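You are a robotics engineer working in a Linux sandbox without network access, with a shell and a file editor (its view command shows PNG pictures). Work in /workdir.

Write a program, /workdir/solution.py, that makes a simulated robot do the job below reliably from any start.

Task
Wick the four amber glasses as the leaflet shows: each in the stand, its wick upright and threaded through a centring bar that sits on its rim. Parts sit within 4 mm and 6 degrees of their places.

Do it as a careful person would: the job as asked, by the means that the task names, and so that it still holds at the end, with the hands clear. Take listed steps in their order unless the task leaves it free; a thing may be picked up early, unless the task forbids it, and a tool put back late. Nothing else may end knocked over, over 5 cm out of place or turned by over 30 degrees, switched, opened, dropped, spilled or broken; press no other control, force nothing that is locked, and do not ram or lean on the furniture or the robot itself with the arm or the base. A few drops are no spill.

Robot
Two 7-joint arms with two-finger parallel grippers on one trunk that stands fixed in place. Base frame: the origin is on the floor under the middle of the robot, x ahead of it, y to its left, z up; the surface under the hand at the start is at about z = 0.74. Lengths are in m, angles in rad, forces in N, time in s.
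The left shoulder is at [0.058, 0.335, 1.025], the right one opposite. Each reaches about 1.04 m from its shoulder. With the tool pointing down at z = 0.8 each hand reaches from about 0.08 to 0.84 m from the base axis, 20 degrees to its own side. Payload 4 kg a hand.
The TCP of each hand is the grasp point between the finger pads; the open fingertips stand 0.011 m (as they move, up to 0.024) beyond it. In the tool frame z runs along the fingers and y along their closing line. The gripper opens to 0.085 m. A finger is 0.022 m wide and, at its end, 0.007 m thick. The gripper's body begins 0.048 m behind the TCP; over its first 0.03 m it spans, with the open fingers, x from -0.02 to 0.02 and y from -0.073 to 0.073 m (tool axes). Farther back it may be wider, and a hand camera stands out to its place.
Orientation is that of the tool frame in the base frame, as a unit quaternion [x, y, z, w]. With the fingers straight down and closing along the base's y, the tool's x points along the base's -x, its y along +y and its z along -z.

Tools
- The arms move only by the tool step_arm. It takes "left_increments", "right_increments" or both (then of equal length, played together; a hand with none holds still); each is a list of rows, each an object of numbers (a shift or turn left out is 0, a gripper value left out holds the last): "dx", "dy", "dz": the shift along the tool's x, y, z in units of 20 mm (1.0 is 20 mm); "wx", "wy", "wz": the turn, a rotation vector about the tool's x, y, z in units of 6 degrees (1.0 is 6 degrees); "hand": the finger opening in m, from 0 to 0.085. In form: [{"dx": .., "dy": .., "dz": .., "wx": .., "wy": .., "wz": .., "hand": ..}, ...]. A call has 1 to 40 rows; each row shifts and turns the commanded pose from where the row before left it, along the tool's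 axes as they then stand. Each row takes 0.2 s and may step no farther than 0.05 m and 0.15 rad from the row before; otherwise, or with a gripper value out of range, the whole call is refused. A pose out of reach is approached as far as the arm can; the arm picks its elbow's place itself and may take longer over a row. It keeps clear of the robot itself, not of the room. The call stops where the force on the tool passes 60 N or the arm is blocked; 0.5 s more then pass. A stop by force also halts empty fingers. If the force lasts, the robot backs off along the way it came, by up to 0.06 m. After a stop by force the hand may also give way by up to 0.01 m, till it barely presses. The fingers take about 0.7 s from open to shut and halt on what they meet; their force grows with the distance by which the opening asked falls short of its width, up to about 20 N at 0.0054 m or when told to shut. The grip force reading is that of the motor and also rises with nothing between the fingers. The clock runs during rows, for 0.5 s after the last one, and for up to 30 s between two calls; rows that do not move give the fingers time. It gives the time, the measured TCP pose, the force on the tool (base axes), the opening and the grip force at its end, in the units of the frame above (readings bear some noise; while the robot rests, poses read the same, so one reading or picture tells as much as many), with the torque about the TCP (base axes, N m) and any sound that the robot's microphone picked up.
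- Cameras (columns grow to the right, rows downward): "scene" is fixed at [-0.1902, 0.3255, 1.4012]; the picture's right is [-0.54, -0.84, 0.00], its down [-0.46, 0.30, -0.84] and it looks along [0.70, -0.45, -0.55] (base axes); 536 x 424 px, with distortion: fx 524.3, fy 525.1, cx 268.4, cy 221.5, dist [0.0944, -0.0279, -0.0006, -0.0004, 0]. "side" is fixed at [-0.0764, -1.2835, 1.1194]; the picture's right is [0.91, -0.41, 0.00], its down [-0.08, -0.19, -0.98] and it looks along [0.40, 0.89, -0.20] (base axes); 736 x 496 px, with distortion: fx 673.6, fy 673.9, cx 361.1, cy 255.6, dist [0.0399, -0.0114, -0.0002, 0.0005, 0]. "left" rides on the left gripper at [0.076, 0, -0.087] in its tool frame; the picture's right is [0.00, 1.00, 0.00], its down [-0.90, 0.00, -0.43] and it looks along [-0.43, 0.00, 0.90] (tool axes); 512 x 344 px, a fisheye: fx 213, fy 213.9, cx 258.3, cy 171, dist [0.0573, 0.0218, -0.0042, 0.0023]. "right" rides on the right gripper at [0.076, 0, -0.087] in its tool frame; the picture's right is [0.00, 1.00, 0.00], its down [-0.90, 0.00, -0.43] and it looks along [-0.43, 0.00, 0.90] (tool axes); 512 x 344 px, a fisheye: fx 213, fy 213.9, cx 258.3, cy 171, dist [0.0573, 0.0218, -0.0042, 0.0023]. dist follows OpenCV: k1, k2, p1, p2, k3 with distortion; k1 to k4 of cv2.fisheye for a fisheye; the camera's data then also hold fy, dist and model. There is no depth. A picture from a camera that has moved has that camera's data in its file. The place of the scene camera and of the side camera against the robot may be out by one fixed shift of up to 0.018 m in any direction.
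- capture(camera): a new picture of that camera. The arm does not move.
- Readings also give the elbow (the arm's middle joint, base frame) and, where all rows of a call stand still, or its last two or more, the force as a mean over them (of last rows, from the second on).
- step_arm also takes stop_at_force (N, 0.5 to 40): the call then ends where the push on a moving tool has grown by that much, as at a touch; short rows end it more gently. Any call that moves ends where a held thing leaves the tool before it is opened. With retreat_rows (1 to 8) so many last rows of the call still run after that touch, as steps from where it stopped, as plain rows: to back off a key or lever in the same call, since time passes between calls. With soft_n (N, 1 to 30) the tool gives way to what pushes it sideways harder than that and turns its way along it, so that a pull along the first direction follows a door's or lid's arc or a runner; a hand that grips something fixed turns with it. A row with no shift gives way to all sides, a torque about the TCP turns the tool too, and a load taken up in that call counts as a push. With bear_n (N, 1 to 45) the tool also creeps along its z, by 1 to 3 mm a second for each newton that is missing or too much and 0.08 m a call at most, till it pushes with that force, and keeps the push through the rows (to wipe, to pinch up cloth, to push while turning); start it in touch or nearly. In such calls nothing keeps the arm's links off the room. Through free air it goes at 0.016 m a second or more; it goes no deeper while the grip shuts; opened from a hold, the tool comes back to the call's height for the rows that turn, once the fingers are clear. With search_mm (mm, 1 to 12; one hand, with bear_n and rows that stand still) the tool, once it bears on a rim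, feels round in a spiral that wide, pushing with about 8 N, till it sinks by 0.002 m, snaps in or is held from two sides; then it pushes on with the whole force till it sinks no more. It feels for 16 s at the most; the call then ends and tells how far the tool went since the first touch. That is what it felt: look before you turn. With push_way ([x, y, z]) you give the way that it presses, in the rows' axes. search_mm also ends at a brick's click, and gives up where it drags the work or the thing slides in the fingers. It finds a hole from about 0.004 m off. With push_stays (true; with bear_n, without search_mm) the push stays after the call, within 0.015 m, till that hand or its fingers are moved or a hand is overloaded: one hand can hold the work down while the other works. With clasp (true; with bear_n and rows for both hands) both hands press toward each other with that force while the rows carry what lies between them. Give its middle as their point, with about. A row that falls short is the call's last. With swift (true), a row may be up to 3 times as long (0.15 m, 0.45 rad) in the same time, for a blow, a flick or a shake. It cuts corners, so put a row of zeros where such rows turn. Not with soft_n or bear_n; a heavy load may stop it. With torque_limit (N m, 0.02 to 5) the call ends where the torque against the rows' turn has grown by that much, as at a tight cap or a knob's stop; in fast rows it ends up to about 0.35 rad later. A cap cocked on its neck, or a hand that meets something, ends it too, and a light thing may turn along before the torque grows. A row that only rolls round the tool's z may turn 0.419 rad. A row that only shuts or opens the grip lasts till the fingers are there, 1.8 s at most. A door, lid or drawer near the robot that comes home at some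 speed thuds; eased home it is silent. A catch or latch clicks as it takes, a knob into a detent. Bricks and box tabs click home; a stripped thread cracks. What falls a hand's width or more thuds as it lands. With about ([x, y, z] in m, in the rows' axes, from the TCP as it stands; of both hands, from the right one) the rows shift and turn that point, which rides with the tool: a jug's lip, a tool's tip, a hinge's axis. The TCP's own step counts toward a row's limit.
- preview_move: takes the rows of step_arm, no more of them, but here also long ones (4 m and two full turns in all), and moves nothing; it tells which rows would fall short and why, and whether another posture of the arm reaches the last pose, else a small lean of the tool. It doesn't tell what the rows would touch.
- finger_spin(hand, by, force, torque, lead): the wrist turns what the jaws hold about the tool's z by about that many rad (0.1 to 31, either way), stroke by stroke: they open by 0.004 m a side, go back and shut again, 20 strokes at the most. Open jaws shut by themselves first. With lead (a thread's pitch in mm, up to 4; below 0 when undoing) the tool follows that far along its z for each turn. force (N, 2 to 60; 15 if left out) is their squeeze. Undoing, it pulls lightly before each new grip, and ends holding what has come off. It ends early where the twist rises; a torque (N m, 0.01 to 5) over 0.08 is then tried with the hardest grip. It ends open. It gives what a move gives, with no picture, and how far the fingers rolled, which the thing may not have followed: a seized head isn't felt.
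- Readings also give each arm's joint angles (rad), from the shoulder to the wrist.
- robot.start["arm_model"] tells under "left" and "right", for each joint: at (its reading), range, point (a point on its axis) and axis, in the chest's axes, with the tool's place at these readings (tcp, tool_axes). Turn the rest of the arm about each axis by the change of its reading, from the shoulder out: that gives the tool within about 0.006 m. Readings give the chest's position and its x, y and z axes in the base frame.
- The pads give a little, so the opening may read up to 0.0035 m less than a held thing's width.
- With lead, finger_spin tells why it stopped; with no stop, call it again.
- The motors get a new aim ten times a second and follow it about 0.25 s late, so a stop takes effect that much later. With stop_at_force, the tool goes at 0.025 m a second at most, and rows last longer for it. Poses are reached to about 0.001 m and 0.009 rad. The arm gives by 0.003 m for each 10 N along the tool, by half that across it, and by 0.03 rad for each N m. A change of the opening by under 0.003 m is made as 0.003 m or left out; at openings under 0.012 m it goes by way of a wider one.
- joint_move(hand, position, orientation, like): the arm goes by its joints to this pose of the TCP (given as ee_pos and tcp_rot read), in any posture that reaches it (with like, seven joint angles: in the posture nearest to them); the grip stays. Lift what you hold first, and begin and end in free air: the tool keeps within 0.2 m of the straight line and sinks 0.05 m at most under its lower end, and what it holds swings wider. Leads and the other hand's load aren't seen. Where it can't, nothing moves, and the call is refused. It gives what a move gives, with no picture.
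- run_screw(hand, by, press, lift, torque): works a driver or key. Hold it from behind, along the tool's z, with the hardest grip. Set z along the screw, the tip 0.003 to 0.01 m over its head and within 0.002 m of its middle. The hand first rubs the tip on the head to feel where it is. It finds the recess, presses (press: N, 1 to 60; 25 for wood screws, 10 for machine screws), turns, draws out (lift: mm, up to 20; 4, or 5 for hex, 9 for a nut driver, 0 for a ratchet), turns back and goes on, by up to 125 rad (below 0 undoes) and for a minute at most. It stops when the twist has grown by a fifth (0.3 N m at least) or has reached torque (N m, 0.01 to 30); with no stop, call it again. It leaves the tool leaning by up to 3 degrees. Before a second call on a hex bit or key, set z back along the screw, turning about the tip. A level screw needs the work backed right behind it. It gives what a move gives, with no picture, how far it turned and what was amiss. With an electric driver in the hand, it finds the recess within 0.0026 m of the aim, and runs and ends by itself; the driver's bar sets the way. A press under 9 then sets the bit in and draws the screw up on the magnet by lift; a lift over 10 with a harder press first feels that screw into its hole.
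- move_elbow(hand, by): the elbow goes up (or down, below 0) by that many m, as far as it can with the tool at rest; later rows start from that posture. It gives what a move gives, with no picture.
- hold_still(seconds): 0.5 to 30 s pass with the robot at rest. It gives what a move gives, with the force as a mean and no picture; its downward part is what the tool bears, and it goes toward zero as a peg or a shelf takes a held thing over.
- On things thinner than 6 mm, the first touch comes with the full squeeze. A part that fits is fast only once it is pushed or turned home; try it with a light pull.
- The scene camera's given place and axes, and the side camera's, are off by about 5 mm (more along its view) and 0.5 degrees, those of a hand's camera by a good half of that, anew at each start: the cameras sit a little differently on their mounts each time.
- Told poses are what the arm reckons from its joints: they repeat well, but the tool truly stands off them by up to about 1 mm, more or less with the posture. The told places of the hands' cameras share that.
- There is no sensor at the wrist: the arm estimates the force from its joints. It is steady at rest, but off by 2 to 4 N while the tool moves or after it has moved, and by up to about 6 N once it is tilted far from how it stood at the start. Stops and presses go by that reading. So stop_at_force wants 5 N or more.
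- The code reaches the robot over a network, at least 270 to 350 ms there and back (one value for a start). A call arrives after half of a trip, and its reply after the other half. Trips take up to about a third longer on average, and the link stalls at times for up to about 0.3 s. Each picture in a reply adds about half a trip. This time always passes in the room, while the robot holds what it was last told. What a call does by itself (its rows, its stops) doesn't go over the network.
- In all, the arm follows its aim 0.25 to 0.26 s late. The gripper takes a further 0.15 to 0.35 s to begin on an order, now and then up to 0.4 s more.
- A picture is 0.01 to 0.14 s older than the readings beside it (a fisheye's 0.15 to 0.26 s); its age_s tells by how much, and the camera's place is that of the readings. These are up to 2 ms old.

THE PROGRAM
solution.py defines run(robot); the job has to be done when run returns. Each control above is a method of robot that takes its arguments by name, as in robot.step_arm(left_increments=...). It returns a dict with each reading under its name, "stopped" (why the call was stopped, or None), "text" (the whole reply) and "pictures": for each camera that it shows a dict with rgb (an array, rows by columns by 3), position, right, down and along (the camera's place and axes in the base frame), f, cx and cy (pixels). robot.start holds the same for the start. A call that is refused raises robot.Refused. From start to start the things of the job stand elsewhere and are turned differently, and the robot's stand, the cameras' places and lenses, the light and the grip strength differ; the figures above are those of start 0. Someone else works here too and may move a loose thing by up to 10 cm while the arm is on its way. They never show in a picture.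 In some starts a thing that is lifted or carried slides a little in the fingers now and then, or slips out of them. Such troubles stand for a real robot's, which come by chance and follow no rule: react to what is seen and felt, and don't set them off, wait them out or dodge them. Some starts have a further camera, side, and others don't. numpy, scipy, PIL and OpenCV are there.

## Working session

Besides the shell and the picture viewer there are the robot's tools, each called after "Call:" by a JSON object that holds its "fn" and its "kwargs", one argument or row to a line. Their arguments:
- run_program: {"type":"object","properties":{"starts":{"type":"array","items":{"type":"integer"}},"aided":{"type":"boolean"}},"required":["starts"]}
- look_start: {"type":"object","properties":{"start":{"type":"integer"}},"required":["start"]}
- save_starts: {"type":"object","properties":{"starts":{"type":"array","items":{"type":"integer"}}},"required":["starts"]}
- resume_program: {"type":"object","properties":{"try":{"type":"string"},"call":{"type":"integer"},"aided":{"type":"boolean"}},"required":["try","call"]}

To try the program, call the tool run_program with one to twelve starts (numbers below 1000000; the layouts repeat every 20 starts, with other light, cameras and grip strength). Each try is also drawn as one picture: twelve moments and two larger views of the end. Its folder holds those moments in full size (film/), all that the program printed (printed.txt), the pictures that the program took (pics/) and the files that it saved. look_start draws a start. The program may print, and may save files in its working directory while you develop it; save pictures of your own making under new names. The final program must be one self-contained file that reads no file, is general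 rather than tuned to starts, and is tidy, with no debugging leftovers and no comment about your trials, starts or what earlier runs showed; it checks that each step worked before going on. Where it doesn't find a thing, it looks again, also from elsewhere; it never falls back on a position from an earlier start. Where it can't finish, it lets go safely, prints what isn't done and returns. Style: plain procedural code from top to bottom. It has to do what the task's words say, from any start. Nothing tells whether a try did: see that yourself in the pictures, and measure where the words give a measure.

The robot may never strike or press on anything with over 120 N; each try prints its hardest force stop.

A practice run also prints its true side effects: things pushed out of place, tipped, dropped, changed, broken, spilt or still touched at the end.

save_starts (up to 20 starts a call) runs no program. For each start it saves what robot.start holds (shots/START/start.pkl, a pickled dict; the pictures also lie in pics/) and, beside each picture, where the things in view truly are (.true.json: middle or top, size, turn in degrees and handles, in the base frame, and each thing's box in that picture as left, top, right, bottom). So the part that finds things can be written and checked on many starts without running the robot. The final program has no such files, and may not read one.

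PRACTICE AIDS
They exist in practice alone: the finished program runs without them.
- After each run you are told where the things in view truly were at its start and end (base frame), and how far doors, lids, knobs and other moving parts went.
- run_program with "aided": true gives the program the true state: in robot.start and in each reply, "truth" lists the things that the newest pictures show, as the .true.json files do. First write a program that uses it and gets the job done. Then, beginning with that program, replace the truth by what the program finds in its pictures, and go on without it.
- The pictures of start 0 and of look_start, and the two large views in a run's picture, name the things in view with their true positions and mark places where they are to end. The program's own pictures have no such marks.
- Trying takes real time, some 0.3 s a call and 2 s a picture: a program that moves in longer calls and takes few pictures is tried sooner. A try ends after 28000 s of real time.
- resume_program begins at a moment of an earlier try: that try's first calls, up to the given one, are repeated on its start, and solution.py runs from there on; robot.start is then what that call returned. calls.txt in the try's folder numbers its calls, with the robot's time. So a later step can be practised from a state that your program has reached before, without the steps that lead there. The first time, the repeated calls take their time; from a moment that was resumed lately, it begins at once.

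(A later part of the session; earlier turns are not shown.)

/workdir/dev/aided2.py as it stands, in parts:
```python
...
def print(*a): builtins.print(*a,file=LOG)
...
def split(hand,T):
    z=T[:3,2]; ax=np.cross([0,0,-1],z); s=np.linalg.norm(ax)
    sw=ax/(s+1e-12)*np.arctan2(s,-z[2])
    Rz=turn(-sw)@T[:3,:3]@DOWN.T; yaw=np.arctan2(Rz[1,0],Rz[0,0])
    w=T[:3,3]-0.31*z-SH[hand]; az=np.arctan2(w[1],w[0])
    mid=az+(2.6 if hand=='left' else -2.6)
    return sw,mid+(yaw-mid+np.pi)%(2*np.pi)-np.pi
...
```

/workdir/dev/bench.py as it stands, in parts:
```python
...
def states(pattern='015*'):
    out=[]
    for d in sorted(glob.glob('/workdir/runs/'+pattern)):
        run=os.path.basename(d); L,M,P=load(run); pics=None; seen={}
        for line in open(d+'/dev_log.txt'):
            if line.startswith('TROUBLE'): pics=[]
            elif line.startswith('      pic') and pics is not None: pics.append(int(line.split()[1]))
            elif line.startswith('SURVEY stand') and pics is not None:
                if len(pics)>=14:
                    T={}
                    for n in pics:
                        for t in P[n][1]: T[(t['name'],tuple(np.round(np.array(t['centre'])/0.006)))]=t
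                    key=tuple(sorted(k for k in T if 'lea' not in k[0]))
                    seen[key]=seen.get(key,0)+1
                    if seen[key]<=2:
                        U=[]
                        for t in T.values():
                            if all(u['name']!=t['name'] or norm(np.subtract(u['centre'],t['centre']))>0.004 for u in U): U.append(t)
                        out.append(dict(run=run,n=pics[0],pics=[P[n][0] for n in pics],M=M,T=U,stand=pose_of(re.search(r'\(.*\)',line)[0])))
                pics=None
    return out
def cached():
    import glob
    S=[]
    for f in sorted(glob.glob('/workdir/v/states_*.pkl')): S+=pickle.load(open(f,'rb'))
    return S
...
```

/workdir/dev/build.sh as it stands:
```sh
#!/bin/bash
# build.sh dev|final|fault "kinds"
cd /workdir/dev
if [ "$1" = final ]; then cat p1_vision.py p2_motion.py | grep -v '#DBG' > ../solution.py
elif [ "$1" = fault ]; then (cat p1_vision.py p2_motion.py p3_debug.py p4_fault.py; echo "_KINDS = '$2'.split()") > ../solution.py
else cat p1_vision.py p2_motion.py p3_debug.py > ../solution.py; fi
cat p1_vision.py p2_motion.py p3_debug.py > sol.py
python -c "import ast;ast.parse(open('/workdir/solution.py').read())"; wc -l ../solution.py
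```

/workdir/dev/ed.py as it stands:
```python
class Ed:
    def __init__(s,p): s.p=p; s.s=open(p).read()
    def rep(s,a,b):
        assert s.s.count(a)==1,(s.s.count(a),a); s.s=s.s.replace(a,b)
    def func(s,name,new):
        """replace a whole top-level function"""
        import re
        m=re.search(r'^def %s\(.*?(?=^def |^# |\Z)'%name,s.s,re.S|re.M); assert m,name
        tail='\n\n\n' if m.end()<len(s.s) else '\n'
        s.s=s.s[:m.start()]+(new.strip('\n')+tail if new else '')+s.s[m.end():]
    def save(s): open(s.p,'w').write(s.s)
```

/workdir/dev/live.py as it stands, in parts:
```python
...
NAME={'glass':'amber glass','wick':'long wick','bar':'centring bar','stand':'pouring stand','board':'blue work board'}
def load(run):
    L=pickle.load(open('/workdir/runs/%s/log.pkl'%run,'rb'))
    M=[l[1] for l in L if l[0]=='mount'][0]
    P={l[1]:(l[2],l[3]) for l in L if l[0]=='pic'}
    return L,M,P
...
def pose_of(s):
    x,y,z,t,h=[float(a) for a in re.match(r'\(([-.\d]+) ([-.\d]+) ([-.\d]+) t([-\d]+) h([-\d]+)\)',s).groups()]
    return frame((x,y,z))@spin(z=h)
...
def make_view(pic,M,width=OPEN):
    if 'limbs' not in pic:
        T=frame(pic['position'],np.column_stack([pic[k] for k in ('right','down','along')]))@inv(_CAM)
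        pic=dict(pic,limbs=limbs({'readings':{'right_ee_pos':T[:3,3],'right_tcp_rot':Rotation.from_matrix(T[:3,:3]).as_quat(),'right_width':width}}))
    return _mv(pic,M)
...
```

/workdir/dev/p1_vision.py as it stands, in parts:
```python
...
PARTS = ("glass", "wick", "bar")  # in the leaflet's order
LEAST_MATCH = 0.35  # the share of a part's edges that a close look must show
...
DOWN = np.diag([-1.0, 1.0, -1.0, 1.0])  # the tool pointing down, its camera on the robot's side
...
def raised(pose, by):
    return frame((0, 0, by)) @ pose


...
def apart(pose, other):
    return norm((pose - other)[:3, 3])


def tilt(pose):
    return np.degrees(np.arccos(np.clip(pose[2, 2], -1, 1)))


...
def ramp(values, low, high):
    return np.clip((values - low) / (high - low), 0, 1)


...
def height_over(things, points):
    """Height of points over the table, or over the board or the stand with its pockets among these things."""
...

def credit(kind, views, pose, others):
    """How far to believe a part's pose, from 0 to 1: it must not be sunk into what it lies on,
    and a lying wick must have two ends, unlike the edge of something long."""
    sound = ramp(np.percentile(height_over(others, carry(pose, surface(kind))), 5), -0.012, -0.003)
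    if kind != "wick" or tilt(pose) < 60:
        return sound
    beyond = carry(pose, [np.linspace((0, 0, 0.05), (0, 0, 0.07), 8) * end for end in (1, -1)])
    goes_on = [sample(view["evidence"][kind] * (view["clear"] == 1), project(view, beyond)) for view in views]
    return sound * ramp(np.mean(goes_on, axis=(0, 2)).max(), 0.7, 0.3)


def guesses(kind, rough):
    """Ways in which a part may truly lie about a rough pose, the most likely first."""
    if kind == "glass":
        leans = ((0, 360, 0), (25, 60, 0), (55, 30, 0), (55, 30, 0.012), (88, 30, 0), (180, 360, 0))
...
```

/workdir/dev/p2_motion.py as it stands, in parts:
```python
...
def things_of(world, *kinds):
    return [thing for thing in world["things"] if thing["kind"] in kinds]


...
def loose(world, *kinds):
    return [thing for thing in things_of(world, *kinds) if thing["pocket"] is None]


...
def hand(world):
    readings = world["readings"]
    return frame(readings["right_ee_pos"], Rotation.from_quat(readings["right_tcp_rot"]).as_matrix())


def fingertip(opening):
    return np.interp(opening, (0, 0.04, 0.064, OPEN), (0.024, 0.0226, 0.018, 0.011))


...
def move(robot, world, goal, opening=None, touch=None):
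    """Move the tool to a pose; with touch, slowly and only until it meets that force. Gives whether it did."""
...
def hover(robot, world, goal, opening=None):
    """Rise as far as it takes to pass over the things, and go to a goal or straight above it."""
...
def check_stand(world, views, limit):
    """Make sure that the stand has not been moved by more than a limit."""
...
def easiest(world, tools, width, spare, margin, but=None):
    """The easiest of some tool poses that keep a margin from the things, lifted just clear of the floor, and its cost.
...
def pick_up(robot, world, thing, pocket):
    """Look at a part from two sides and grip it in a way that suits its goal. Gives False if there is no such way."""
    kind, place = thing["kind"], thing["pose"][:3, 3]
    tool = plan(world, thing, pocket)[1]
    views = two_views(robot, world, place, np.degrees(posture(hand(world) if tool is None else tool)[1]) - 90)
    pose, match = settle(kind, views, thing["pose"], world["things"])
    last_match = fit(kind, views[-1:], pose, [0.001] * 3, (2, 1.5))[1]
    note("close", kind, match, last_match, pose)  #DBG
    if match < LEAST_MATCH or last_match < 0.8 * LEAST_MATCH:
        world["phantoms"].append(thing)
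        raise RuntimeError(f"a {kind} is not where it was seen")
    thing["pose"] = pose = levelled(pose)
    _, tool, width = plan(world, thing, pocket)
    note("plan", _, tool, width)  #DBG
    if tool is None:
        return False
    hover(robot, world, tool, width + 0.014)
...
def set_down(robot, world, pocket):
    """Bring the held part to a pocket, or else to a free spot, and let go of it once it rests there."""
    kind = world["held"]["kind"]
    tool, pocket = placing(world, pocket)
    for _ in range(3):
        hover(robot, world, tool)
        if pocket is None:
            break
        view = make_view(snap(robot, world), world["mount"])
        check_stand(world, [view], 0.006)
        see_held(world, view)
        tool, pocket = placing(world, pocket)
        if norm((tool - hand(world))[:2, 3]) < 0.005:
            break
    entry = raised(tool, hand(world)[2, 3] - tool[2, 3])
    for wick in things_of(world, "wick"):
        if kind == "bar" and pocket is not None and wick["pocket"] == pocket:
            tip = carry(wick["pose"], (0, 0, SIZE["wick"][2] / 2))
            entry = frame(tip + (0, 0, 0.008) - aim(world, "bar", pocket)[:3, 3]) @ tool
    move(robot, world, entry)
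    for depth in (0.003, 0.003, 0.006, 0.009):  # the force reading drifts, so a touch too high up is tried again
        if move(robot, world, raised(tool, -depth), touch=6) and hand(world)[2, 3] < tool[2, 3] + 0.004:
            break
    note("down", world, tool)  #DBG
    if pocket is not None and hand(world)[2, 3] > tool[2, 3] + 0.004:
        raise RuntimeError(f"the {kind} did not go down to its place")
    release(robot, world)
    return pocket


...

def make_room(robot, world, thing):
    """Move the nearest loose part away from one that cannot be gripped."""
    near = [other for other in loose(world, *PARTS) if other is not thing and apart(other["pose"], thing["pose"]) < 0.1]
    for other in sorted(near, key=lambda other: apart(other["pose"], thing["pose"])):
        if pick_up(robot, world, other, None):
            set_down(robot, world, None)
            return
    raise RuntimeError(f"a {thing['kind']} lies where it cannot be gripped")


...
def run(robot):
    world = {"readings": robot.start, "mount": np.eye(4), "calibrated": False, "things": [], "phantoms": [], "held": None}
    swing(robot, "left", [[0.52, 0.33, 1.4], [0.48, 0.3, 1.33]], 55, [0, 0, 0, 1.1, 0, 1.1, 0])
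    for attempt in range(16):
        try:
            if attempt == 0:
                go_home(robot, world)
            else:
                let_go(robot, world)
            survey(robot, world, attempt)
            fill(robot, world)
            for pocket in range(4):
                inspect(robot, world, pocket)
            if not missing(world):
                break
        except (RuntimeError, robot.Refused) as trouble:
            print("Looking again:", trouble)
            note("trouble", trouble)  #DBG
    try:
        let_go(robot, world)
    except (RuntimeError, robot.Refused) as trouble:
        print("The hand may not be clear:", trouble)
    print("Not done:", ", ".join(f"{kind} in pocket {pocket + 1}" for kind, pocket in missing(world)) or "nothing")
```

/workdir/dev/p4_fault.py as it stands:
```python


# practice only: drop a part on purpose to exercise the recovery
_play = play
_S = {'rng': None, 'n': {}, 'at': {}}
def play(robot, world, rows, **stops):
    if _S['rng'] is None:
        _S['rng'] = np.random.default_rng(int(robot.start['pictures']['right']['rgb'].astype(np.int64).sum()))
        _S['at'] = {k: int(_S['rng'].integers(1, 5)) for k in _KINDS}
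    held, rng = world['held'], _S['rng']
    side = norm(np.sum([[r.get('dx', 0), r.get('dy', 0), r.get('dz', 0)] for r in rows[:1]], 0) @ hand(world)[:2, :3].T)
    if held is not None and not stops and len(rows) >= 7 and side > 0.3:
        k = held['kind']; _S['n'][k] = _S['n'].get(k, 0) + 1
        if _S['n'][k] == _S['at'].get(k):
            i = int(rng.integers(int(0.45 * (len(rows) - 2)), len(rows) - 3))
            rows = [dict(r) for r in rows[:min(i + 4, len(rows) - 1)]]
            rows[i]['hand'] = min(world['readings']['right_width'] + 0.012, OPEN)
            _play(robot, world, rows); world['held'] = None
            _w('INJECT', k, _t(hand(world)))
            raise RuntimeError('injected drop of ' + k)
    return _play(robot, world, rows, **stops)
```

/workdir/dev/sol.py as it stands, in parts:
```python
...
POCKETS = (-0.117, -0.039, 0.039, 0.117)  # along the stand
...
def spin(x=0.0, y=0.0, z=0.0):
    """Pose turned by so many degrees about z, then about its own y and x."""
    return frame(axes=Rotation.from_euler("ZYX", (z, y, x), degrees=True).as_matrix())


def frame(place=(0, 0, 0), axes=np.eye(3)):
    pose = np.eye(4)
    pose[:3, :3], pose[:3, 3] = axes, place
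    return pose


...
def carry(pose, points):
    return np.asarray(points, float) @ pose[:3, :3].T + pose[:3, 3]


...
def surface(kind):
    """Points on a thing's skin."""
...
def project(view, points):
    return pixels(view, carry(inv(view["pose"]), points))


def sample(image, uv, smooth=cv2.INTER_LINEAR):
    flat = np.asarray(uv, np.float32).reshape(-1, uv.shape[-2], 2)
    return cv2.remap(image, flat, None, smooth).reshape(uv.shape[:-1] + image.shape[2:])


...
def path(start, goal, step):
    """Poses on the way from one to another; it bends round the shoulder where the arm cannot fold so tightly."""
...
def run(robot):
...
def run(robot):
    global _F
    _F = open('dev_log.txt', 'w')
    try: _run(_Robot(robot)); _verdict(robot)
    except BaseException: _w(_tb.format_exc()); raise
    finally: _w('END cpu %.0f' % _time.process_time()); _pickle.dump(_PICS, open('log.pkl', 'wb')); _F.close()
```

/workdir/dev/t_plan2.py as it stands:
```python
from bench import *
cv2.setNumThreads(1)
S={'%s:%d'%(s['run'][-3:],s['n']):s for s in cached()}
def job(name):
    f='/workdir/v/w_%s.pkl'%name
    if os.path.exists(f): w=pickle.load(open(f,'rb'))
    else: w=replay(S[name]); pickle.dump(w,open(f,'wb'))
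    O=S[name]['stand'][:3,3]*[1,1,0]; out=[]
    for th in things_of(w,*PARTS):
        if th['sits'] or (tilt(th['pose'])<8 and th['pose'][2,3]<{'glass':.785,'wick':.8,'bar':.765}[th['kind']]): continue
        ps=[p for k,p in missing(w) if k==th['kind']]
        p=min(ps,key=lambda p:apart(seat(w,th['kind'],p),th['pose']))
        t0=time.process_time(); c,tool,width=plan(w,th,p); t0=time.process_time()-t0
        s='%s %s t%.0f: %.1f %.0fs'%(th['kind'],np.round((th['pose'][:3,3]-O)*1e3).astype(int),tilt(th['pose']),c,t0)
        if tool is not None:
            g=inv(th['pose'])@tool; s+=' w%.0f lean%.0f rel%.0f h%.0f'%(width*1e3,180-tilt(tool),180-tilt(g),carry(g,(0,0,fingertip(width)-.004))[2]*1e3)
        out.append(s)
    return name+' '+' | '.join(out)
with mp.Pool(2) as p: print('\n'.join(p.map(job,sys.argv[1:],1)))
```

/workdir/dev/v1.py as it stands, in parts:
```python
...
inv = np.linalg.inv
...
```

View /workdir/v/a.png

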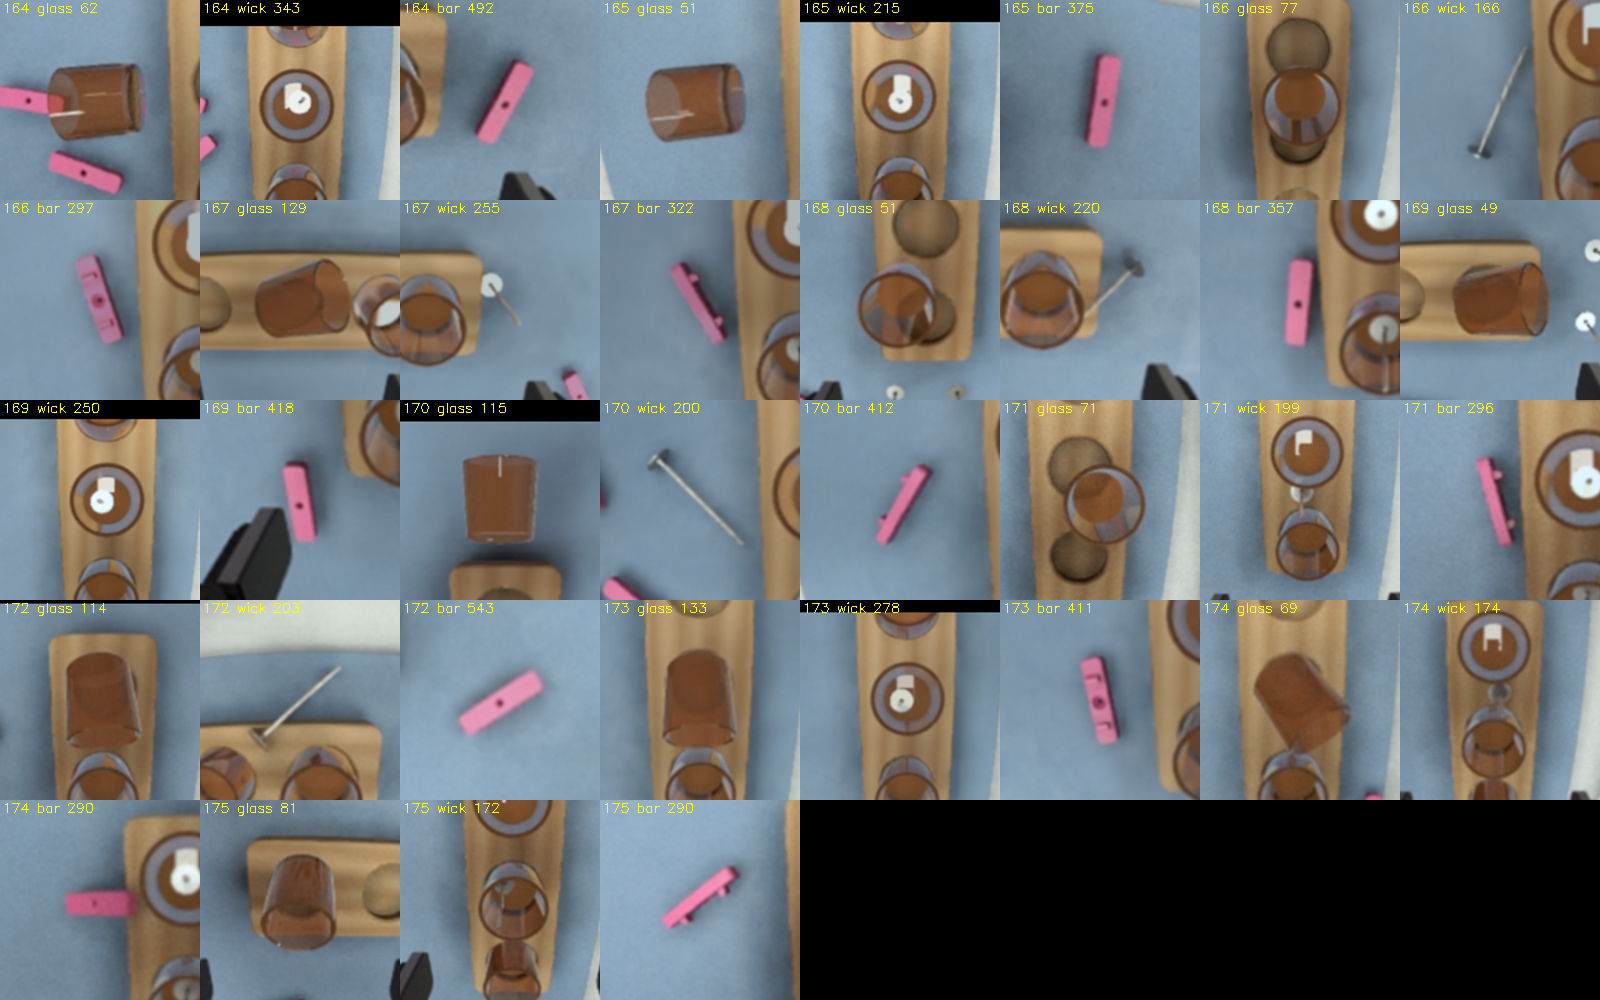

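```bash
cd /workdir/dev; export OMP_NUM_THREADS=1 OPENBLAS_NUM_THREADS=1; grep "SURVEY bar.*None\|CLOSE bar\|PLAN" ../runs/017_start168/dev_log.txt | tail -9 | cut -c1-100; grep "SURVEY bar.*None\|CLOSE bar\|PLAN" ../runs/017_start167/dev_log.txt | tail -6 | cut -c1-100; python bench.py make 017; python - <<'E'
from bench import *
print([ '%s:%d'%(s['run'][-3:],s['n']) for s in cached() if s['run'].startswith('017')])
E
```

```text
SURVEY bar (0.4066 -0.2695 0.7572 t0 h80) None False
  CLOSE bar 0.73 0.66 (0.4062 -0.2701 0.7559 t1 h80)
  PLAN inf None None
SURVEY bar (0.4062 -0.2688 0.7586 t5 h80) None False
  CLOSE bar 0.76 0.85 (0.4062 -0.2697 0.7561 t0 h80)
  PLAN inf None None
SURVEY bar (0.4064 -0.2694 0.7567 t0 h80) None False
  CLOSE bar 0.73 0.65 (0.4067 -0.2698 0.7568 t1 h80)
  PLAN inf None None
SURVEY bar (0.3973 -0.0990 0.7576 t89 h117) None False
  CLOSE bar 0.44 0.56 (0.3971 -0.0998 0.7567 t89 h115)
  PLAN inf None None
SURVEY bar (0.3971 -0.1001 0.7563 t89 h117) None False
  CLOSE bar 0.43 0.50 (0.3972 -0.0998 0.7570 t90 h116)
  PLAN inf None None
54
['164:38', '164:80', '164:329', '164:480', '165:37', '165:197', '165:270', '165:363', '166:55', '166:148', '166:283', '167:32', '167:107', '167:243', '167:300', '167:388', '167:423', '168:37', '168:206', '168:343', '168:395', '168:429', '169:37', '169:97', '169:139', '169:236', '169:406', '170:91', '170:147', '170:186', '170:291', '170:400', '171:55', '171:187', '171:280', '171:364', '172:92', '172:189', '172:241', '172:275', '172:419', '172:541', '172:578', '173:32', '173:115', '173:171', '173:264', '173:399', '174:55', '174:154', '174:268', '175:55', '175:152', '175:268']
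```

```bash
cd /workdir/dev; export OMP_NUM_THREADS=1 OPENBLAS_NUM_THREADS=1; sed -i "s/pics=\[P\[n\]\[0\] for n in pics\]/pics=[P[n][0] for n in pics] if len(pics)==14 else None/; s/if seen\[key\]<=2:/if seen[key]<=2 and len(pics)==14:/" bench.py; python bench.py make 017; python t_plan2.py 167:423 168:429 ; python t_plan3.py 167:423 168:429 142:453
```

```text
35
167:423 bar [-70  70 758] t89: inf 0s
168:429 
167:423 stand [ 0.47 -0.17] [('g', 0), ('b', 0), ('w', 0), ('g', 1), ('w', 1), ('g', 2), ('b', 2), ('w', 2), ('g', 3), ('b', 3), ('w', 3)]
   bar [-70.  70. 758.] x [-0.45  0.89  0.01] z [-0.89 -0.45  0.01] near []
      -9.8 w9 lift0.0 room-8.8 lean1 [7, 2, 11, -8, 7, 24]
      -9.8 w9 lift0.0 room-8.8 lean1 [7, 2, 11, -8, 7, 16]
      -11.4 w64 lift18.9 room1.3 lean24 [1, 15, 19, 19, 40, 32]
168:429 stand [ 0.47 -0.17] [('g', 0), ('w', 0), ('g', 1), ('b', 1), ('w', 1), ('g', 2), ('b', 2), ('w', 2), ('g', 3), ('b', 3), ('w', 3)]
   bar [-62. -99. 758.] x [0.18 0.98 0.04] z [-0.   -0.04  1.  ] near []
      -8.4 w64 lift15.9 room0.5 lean15 [0, 16, 10, 15, 29, 21]
      -8.4 w64 lift15.9 room0.5 lean15 [0, 16, 10, 15, 29, 56]
      -9.4 w64 lift16.9 room0.7 lean10 [0, 13, 7, 14, 25, 15]
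142:453 stand [ 0.52 -0.17] [('g', 0), ('w', 0), ('g', 1), ('b', 1), ('w', 1), ('g', 2), ('b', 2), ('w', 2), ('g', 3), ('b', 3), ('w', 3)]
   bar [-72.  87. 757.] x [-0.37  0.93 -0.06] z [ 0.93  0.37 -0.01] near []
      -5.5 w64 lift13.0 room0.8 lean40 [0, 16, 20, 27, 58, 50]
      -5.5 w64 lift13.0 room0.8 lean40 [0, 16, 20, 27, 58, 66]
      -6.5 w64 lift14.0 room0.6 lean35 [0, 17, 18, 24, 51, 64]
```

```bash
cd /workdir/dev; export OMP_NUM_THREADS=1 OPENBLAS_NUM_THREADS=1; cat > t_amber.py <<'E'
from live import *
import os, multiprocessing as mp
cv2.setNumThreads(1)
def amber(V,pose):
    pts=carry(pose,surface('glass'))
    return np.mean([sample(v['evidence']['glass'],project(v,pts)).mean() for v in V])
def job(run):
    L,M,P=load(run); out=[]; pics=[]; n={}
    for line in open('/workdir/runs/%s/dev_log.txt'%run):
        if line.startswith('      pic'): pics.append(int(line.split()[1]))
        if line.startswith('  INSPECT glass') or line.startswith('  CLOSE glass'):
            m=re.search(r'\(([-.\d]+) ([-.\d]+) ([-.\d]+) t([-\d]+) h([-\d]+)\)',line)
            if m: pose=pose_of(m[0])@spin(y=float(m[4]))
            elif 'INSPECT' in line:
                S=[t for t in P[pics[-1]][1] if 'stand' in t['name']][0]
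                pose=frame(np.array(S['centre'])+(0,POCKETS[int(line.split()[2])],.032))
            t=min([norm(t['centre']-pose[:3,3]) for t in P[pics[-1]][1] if t['name']==NAME['glass']]+[1])
            tag=('real' if t<.006 else 'empty' if t>.04 else 'near')+line.split()[0][:2]+('T' if m and float(m[4])>10 else '')
            n[tag]=n.get(tag,0)+1
            if n[tag]>5: continue
            V=[make_view(P[k][0],M) for k in pics[-2:]]
            out.append((tag,amber(V,pose),run[-3:],pics[-1]))
    return out
with mp.Pool(2) as p: R=sum(p.map(job,[os.path.basename(d) for d in sorted(glob.glob('/workdir/runs/'+sys.argv[1]))],1),[])
for tag in sorted({r[0] for r in R}):
    A=sorted([r for r in R if r[0]==tag],key=lambda r:r[1]*(1 if 'real' in tag else -1))
    print(tag,len(A),'med %.2f'%A[len(A)//2][1],' '.join('%.2f(%s:%d)'%a[1:] for a in A[:6]))
E
python t_amber.py '01[4567]*'
```

```text
emptyCL 3 med 0.01 0.35(167:28) 0.01(130:29) 0.00(140:47)
emptyCLT 19 med 0.11 0.80(134:316) 0.70(143:425) 0.64(134:452) 0.64(149:122) 0.62(134:282) 0.55(134:418)
emptyIN 102 med 0.03 0.24(148:52) 0.24(148:56) 0.23(166:77) 0.19(134:308) 0.19(134:274) 0.15(134:248)
emptyINT 17 med 0.04 0.55(150:465) 0.21(137:95) 0.11(131:55) 0.08(168:55) 0.06(164:132) 0.04(164:56)
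nearCL 3 med 0.63 0.64(143:345) 0.63(143:311) 0.62(143:258)
nearCLT 6 med 0.71 0.87(150:197) 0.84(150:299) 0.77(134:384) 0.71(145:104) 0.66(145:331) 0.65(145:235)
nearIN 12 med 0.61 0.75(150:193) 0.67(150:134) 0.67(145:174) 0.65(150:100) 0.63(142:97) 0.62(145:96)
nearINT 4 med 0.64 0.80(150:261) 0.67(147:52) 0.64(144:52) 0.56(149:96)
realCL 201 med 0.66 0.43(141:117) 0.51(169:209) 0.55(146:123) 0.55(149:104) 0.56(165:103) 0.56(151:120)
realCLT 30 med 0.68 0.51(169:75) 0.52(175:89) 0.54(165:121) 0.55(167:160) 0.55(148:110) 0.57(146:86)
realIN 240 med 0.65 0.48(163:79) 0.50(163:116) 0.50(163:61) 0.50(163:97) 0.52(163:43) 0.57(159:61)
realINT 21 med 0.71 0.48(169:55) 0.48(169:51) 0.57(148:94) 0.59(146:78) 0.63(174:73) 0.64(175:85)
```

```bash
cd /workdir/dev; export OMP_NUM_THREADS=1 OPENBLAS_NUM_THREADS=1; cat > /tmp/e.py <<'E'
import sys; sys.path.insert(0,'/workdir/dev')
from ed import Ed
e=Ed('p1_vision.py')
e.func('credit','''
def credit(kind, views, pose, others):
    """How far to believe a part's pose, from 0 to 1: it must not be sunk into what it lies on, a glass must be amber,
    unlike an empty pocket, and a lying wick must have two ends, unlike the edge of something long."""
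    skin = carry(pose, surface(kind))
    sound = ramp(np.percentile(height_over(others, skin), 5), -0.012, -0.003)
    if kind == "glass":
        return sound * ramp(max(sample(view["evidence"][kind], project(view, skin)).mean() for view in views), 0.15, 0.35)
    if kind == "bar" or tilt(pose) < 60:
        return sound
    beyond = carry(pose, [np.linspace((0, 0, 0.05), (0, 0, 0.07), 8) * end for end in (1, -1)])
    goes_on = [sample(view["evidence"][kind] * (view["clear"] == 1), project(view, beyond)) for view in views]
    return sound * ramp(np.mean(goes_on, axis=(0, 2)).max(), 0.7, 0.3)
''')
e.save()
e=Ed('p2_motion.py')
e.rep("if match < LEAST_MATCH or last_match < 0.8 * LEAST_MATCH:","if max(match, (match + last_match) / 2) < LEAST_MATCH or last_match < 0.8 * LEAST_MATCH:")
e.rep("""        check_stand(world, [view], 0.006)
""","""        if tilt(hand(world) @ DOWN) < 25:  # a leaning hand sees too little of the stand
            check_stand(world, [view], 0.006)
""")
e.func('make_room','''
def drag(robot, world, thing):
    """Press lightly on a part with the shut fingers and draw it away from the stand."""
    stand = things_of(world, "stand")[0]["pose"]
    away = stand[:3, 1] * np.sign(carry(inv(stand), thing["pose"][:3, 3])[1])
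    top = np.r_[thing["pose"][:2, 3], carry(thing["pose"], surface(thing["kind"]))[:, 2].max()]
    tools = np.array([frame(top + aside * away) @ spin(y=lean, z=way) @ DOWN @ frame((0, 0, -fingertip(0)))
                      for aside in (0, 0.005) for lean in (0, 10, -10) for way in range(0, 360, 15)])
    tool, cost = easiest(world, tools, 0, 0, 0.001, thing)
    if cost == np.inf:
        raise RuntimeError(f"a {thing['kind']} lies out of the fingers' reach")
    hover(robot, world, tool, 0.0)
    move(robot, world, raised(tool, -0.008), touch=5)
    move(robot, world, frame(0.035 * away) @ hand(world), touch=15)
    move(robot, world, raised(hand(world), 0.03))
    raise RuntimeError(f"a {thing['kind']} had to be drawn away from the stand")


def make_room(robot, world, thing):
    """Clear the way to a part that cannot be gripped: move a loose neighbour aside, or else draw the part out."""
    near = [other for other in loose(world, *PARTS) if other is not thing and apart(other["pose"], thing["pose"]) < 0.1]
    for other in sorted(near, key=lambda other: apart(other["pose"], thing["pose"])):
        if pick_up(robot, world, other, None):
            set_down(robot, world, None)
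            return
    drag(robot, world, thing)
''')
e.save()
E
python /tmp/e.py; ./build.sh dev; sed -i 's/    for attempt in range(16):/    for attempt in range(1, 5):/' ../solution.py; grep -n "INJECT bar" -B2 -A6 ../runs/017_start167/dev_log.txt | cut -c1-80; grep -n "INJECT bar" -A5 ../runs/017_start168/dev_log.txt | cut -c1-80; sed -n '296,300p' ../runs/017_start167/calls.txt | cut -c1-100
```

```text
1235 ../solution.py
937-   m295 7 (0.2442 -0.1623 0.9127 yaw-72 lean12) err [ 0.   0.1 -0. ] w 0.016
938-   m296 11 (0.4650 -0.0522 0.9120 yaw0 lean12) err [ 1.   0.6 -0.7] w 0.0284
939:INJECT bar (0.4650 -0.0522 0.9120 yaw0 lean12)
940-TROUBLE injected drop of bar
941-   m297 3 (0.4650 -0.0530 0.9120 yaw0 lean12) err  w 0.0396 F [-0.2, 1.5, -0
942-   m298 3 (0.4641 -0.0533 0.9710 yaw0 lean12) err  w 0.0396 F [-0.2, 1.7, -0
943-   m299 27 (0.3797 -0.5197 0.9809 yaw-180 lean0) err [-0.3  0.3  0.9] w 0.08
944-      pic 300
945-   m301 9 (0.4999 -0.3756 0.9794 yaw-180 lean0) err [-0.1  0.4 -0.6] w 0.085
852:INJECT bar (0.4550 -0.2281 0.9137 yaw-177 lean12)
853-TROUBLE injected drop of bar
854-   m340 3 (0.4545 -0.2283 0.9138 yaw-177 lean12) err  w 0.0387 F [-0.7, -0.6
855-   m341 3 (0.4544 -0.2281 0.9705 yaw-177 lean12) err  w 0.0387 F [-0.4, -0.9
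856-   m342 16 (0.4986 -0.5504 0.9802 yaw-180 lean0) err [-1.4 -0.4  0.2] w 0.08
857-      pic 343
296 764.7 s step_arm
297 766.6 s step_arm
298 768.1 s step_arm
299 774.5 s step_arm
300 774.8 s capture
```

Call:
{"fn": "resume_program", "kwargs": {
  "try": "017_start167",
  "call": 298,
  "aided": true
}}

```text
start 167: the program ran to its end; ended at 953 s after 100 calls; force stops 0; side effects: none; picture: runs/018_start167/film.png
truly, at the start (base frame, m): amber glass middle [0.374, 0.109, 0.777], turned -110.0 degrees; long wick middle [0.503, -0.385, 0.792], turned -90.0 degrees; centring bar middle [0.262, -0.347, 0.756], turned -39.0 degrees; amber glass middle [0.575, 0.142, 0.774], turned 81.0 degrees; long wick middle [0.503, -0.46, 0.792], turned -90.0 degrees; centring bar middle [0.246, -0.165, 0.756], turned -72.0 degrees; amber glass middle [0.487, 0.177, 0.777], turned 15.0 degrees; long wick middle [0.433, -0.385, 0.792], turned -90.0 degrees; centring bar middle [0.367, -0.451, 0.756], turned -145.0 degrees; amber glass middle [0.343, -0.087, 0.777], turned -15.0 degrees; long wick middle [0.433, -0.46, 0.792], turned -90.0 degrees; centring bar middle [0.367, -0.538, 0.756], turned 37.0 degrees; pouring stand middle [0.468, -0.17, 0.763], turned -90.0 degrees; blue work board middle [0.403, -0.17, 0.744], turned -90.0 degrees; candle batch leaflet middle [0.699, -0.235, 0.873], turned -91.0 degrees
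truly, at the end (base frame, m): amber glass middle [0.469, -0.209, 0.793], turned -110.0 degrees; long wick middle [0.468, -0.131, 0.814], turned -90.0 degrees; centring bar middle [0.262, -0.347, 0.756], turned -39.0 degrees; amber glass middle [0.467, -0.052, 0.793], turned 21.0 degrees; long wick middle [0.469, -0.288, 0.814], turned -80.0 degrees; centring bar middle [0.397, -0.099, 0.757], turned -63.0 degrees; amber glass middle [0.469, -0.131, 0.793], turned -5.0 degrees; long wick middle [0.468, -0.052, 0.814], turned -90.0 degrees; centring bar middle [0.367, -0.451, 0.756], turned -145.0 degrees; amber glass middle [0.468, -0.287, 0.793], turned -21.0 degrees; long wick middle [0.467, -0.209, 0.814], turned -90.0 degrees; centring bar middle [0.367, -0.538, 0.756], turned 37.0 degrees; pouring stand middle [0.468, -0.17, 0.763], turned -90.0 degrees; blue work board middle [0.403, -0.17, 0.744], turned -90.0 degrees; candle batch leaflet middle [0.699, -0.235, 0.873], turned -91.0 degrees
Looking again: the stand is not where it was seen
Looking again: the stand is not where it was seen
Looking again: the stand is not where it was seen
Looking again: the stand is not where it was seen
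Not done: glass in pocket 1, glass in pocket 2, glass in pocket 3, glass in pocket 4, wick in pocket 1, wick in pocket 2, wick in pocket 3, wick in pocket 4, bar in pocket 1, bar in pocket 2, bar in pocket 3, bar in pocket 4
VERDICT BAD glass 0.3/0 1.0/0 1.0/0 1.4/0 | wick 1.4/0 1.0/0 0.0/0 1.0/0 | bar 203.7/35 146.3/90 101.6/90 106.8/90
```

Call:
{"fn": "resume_program", "kwargs": {
  "try": "017_start168",
  "call": 341,
  "aided": true
}}

```text
start 168: the program ran to its end; ended at 1005 s after 101 calls; force stops 0; side effects: none; picture: runs/019_start168/film.png
truly, at the start (base frame, m): amber glass middle [0.299, 0.137, 0.777], turned -29.0 degrees; long wick middle [0.503, -0.385, 0.792], turned -90.0 degrees; centring bar middle [0.276, -0.27, 0.756], turned -168.0 degrees; amber glass middle [0.431, 0.193, 0.777], turned -152.0 degrees; long wick middle [0.503, -0.46, 0.792], turned -90.0 degrees; centring bar middle [0.266, -0.07, 0.756], turned 157.0 degrees; amber glass middle [0.299, -0.003, 0.777], turned 170.0 degrees; long wick middle [0.433, -0.385, 0.792], turned -90.0 degrees; centring bar middle [0.297, -0.406, 0.756], turned 24.0 degrees; amber glass middle [0.347, -0.113, 0.777], turned -54.0 degrees; long wick middle [0.433, -0.46, 0.792], turned -90.0 degrees; centring bar middle [0.322, -0.554, 0.756], turned -113.0 degrees; pouring stand middle [0.468, -0.17, 0.763], turned -90.0 degrees; candle batch leaflet middle [0.688, -0.13, 0.873], turned -90.0 degrees; blue work board middle [0.403, -0.17, 0.744], turned -90.0 degrees
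truly, at the end (base frame, m): amber glass middle [0.468, -0.131, 0.793], turned -74.0 degrees; long wick middle [0.468, -0.053, 0.814], turned -90.0 degrees; centring bar middle [0.468, -0.131, 0.822], turned 0.0 degrees; amber glass middle [0.468, -0.054, 0.793], turned -152.0 degrees; long wick middle [0.468, -0.287, 0.814], turned -87.0 degrees; centring bar middle [0.468, -0.053, 0.822], turned 180.0 degrees; amber glass middle [0.467, -0.209, 0.793], turned 125.0 degrees; long wick middle [0.468, -0.131, 0.814], turned -75.0 degrees; centring bar middle [0.407, -0.27, 0.756], turned 80.0 degrees; amber glass middle [0.468, -0.286, 0.793], turned -48.0 degrees; long wick middle [0.467, -0.209, 0.814], turned -90.0 degrees; centring bar middle [0.322, -0.554, 0.756], turned -113.0 degrees; pouring stand middle [0.468, -0.17, 0.763], turned -90.0 degrees; blue work board middle [0.403, -0.17, 0.744], turned -90.0 degrees; candle batch leaflet middle [0.688, -0.13, 0.873], turned -90.0 degrees
Looking again: the stand is not where it was seen
Looking again: the stand is not where it was seen
Looking again: the stand is not where it was seen
Looking again: the stand is not where it was seen
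Not done: glass in pocket 1, glass in pocket 2, glass in pocket 3, glass in pocket 4, wick in pocket 1, wick in pocket 2, wick in pocket 3, wick in pocket 4, bar in pocket 1, bar in pocket 2, bar in pocket 3, bar in pocket 4
VERDICT BAD glass 1.0/0 1.0/0 0.3/0 1.0/0 | wick 0.0/0 1.0/0 0.0/0 0.0/0 | bar 91.6/80 78.0/0 0.2/0 0.2/0
```

```bash
cd /workdir; ls; ls runs; wc -l dev/p1_vision.py dev/p2_motion.py; cat dev/build.sh
```

```text
dev
pics
runs
shots
solution.py
start0
v
002_start18
003_start0
004_start0
005_start0
005_start1
006_start1
006_start4
006_start9
007_start11
007_start12
007_start15
007_start16
007_start17
007_start5
007_start6
007_start8
008_start10
008_start13
008_start18
008_start19
008_start2
008_start7
011_start100
011_start101
011_start118
012_start120
013_start121
013_start122
013_start123
013_start127
013_start133
013_start139
014_start124
014_start125
014_start126
014_start128
014_start129
014_start130
014_start131
014_start132
014_start134
014_start135
014_start136
014_start137
015_start140
015_start141
015_start142
015_start143
015_start144
015_start145
015_start146
015_start147
015_start148
015_start149
015_start150
015_start151
016_start152
016_start153
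016_start154
016_start155
016_start156
016_start157
016_start158
016_start159
016_start160
016_start161
016_start162
016_start163
017_start164
017_start165
017_start166
017_start167
017_start168
017_start169
017_start170
017_start171
017_start172
017_start173
017_start174
017_start175
018_start167
019_start168
  480 dev/p1_vision.py
  685 dev/p2_motion.py
 1165 total
#!/bin/bash
# build.sh dev|final|fault "kinds"
cd /workdir/dev
if [ "$1" = final ]; then cat p1_vision.py p2_motion.py | grep -v '#DBG' > ../solution.py
elif [ "$1" = fault ]; then (cat p1_vision.py p2_motion.py p3_debug.py p4_fault.py; echo "_KINDS = '$2'.split()") > ../solution.py
else cat p1_vision.py p2_motion.py p3_debug.py > ../solution.py; fi
cat p1_vision.py p2_motion.py p3_debug.py > sol.py
python -c "import ast;ast.parse(open('/workdir/solution.py').read())"; wc -l ../solution.py
```

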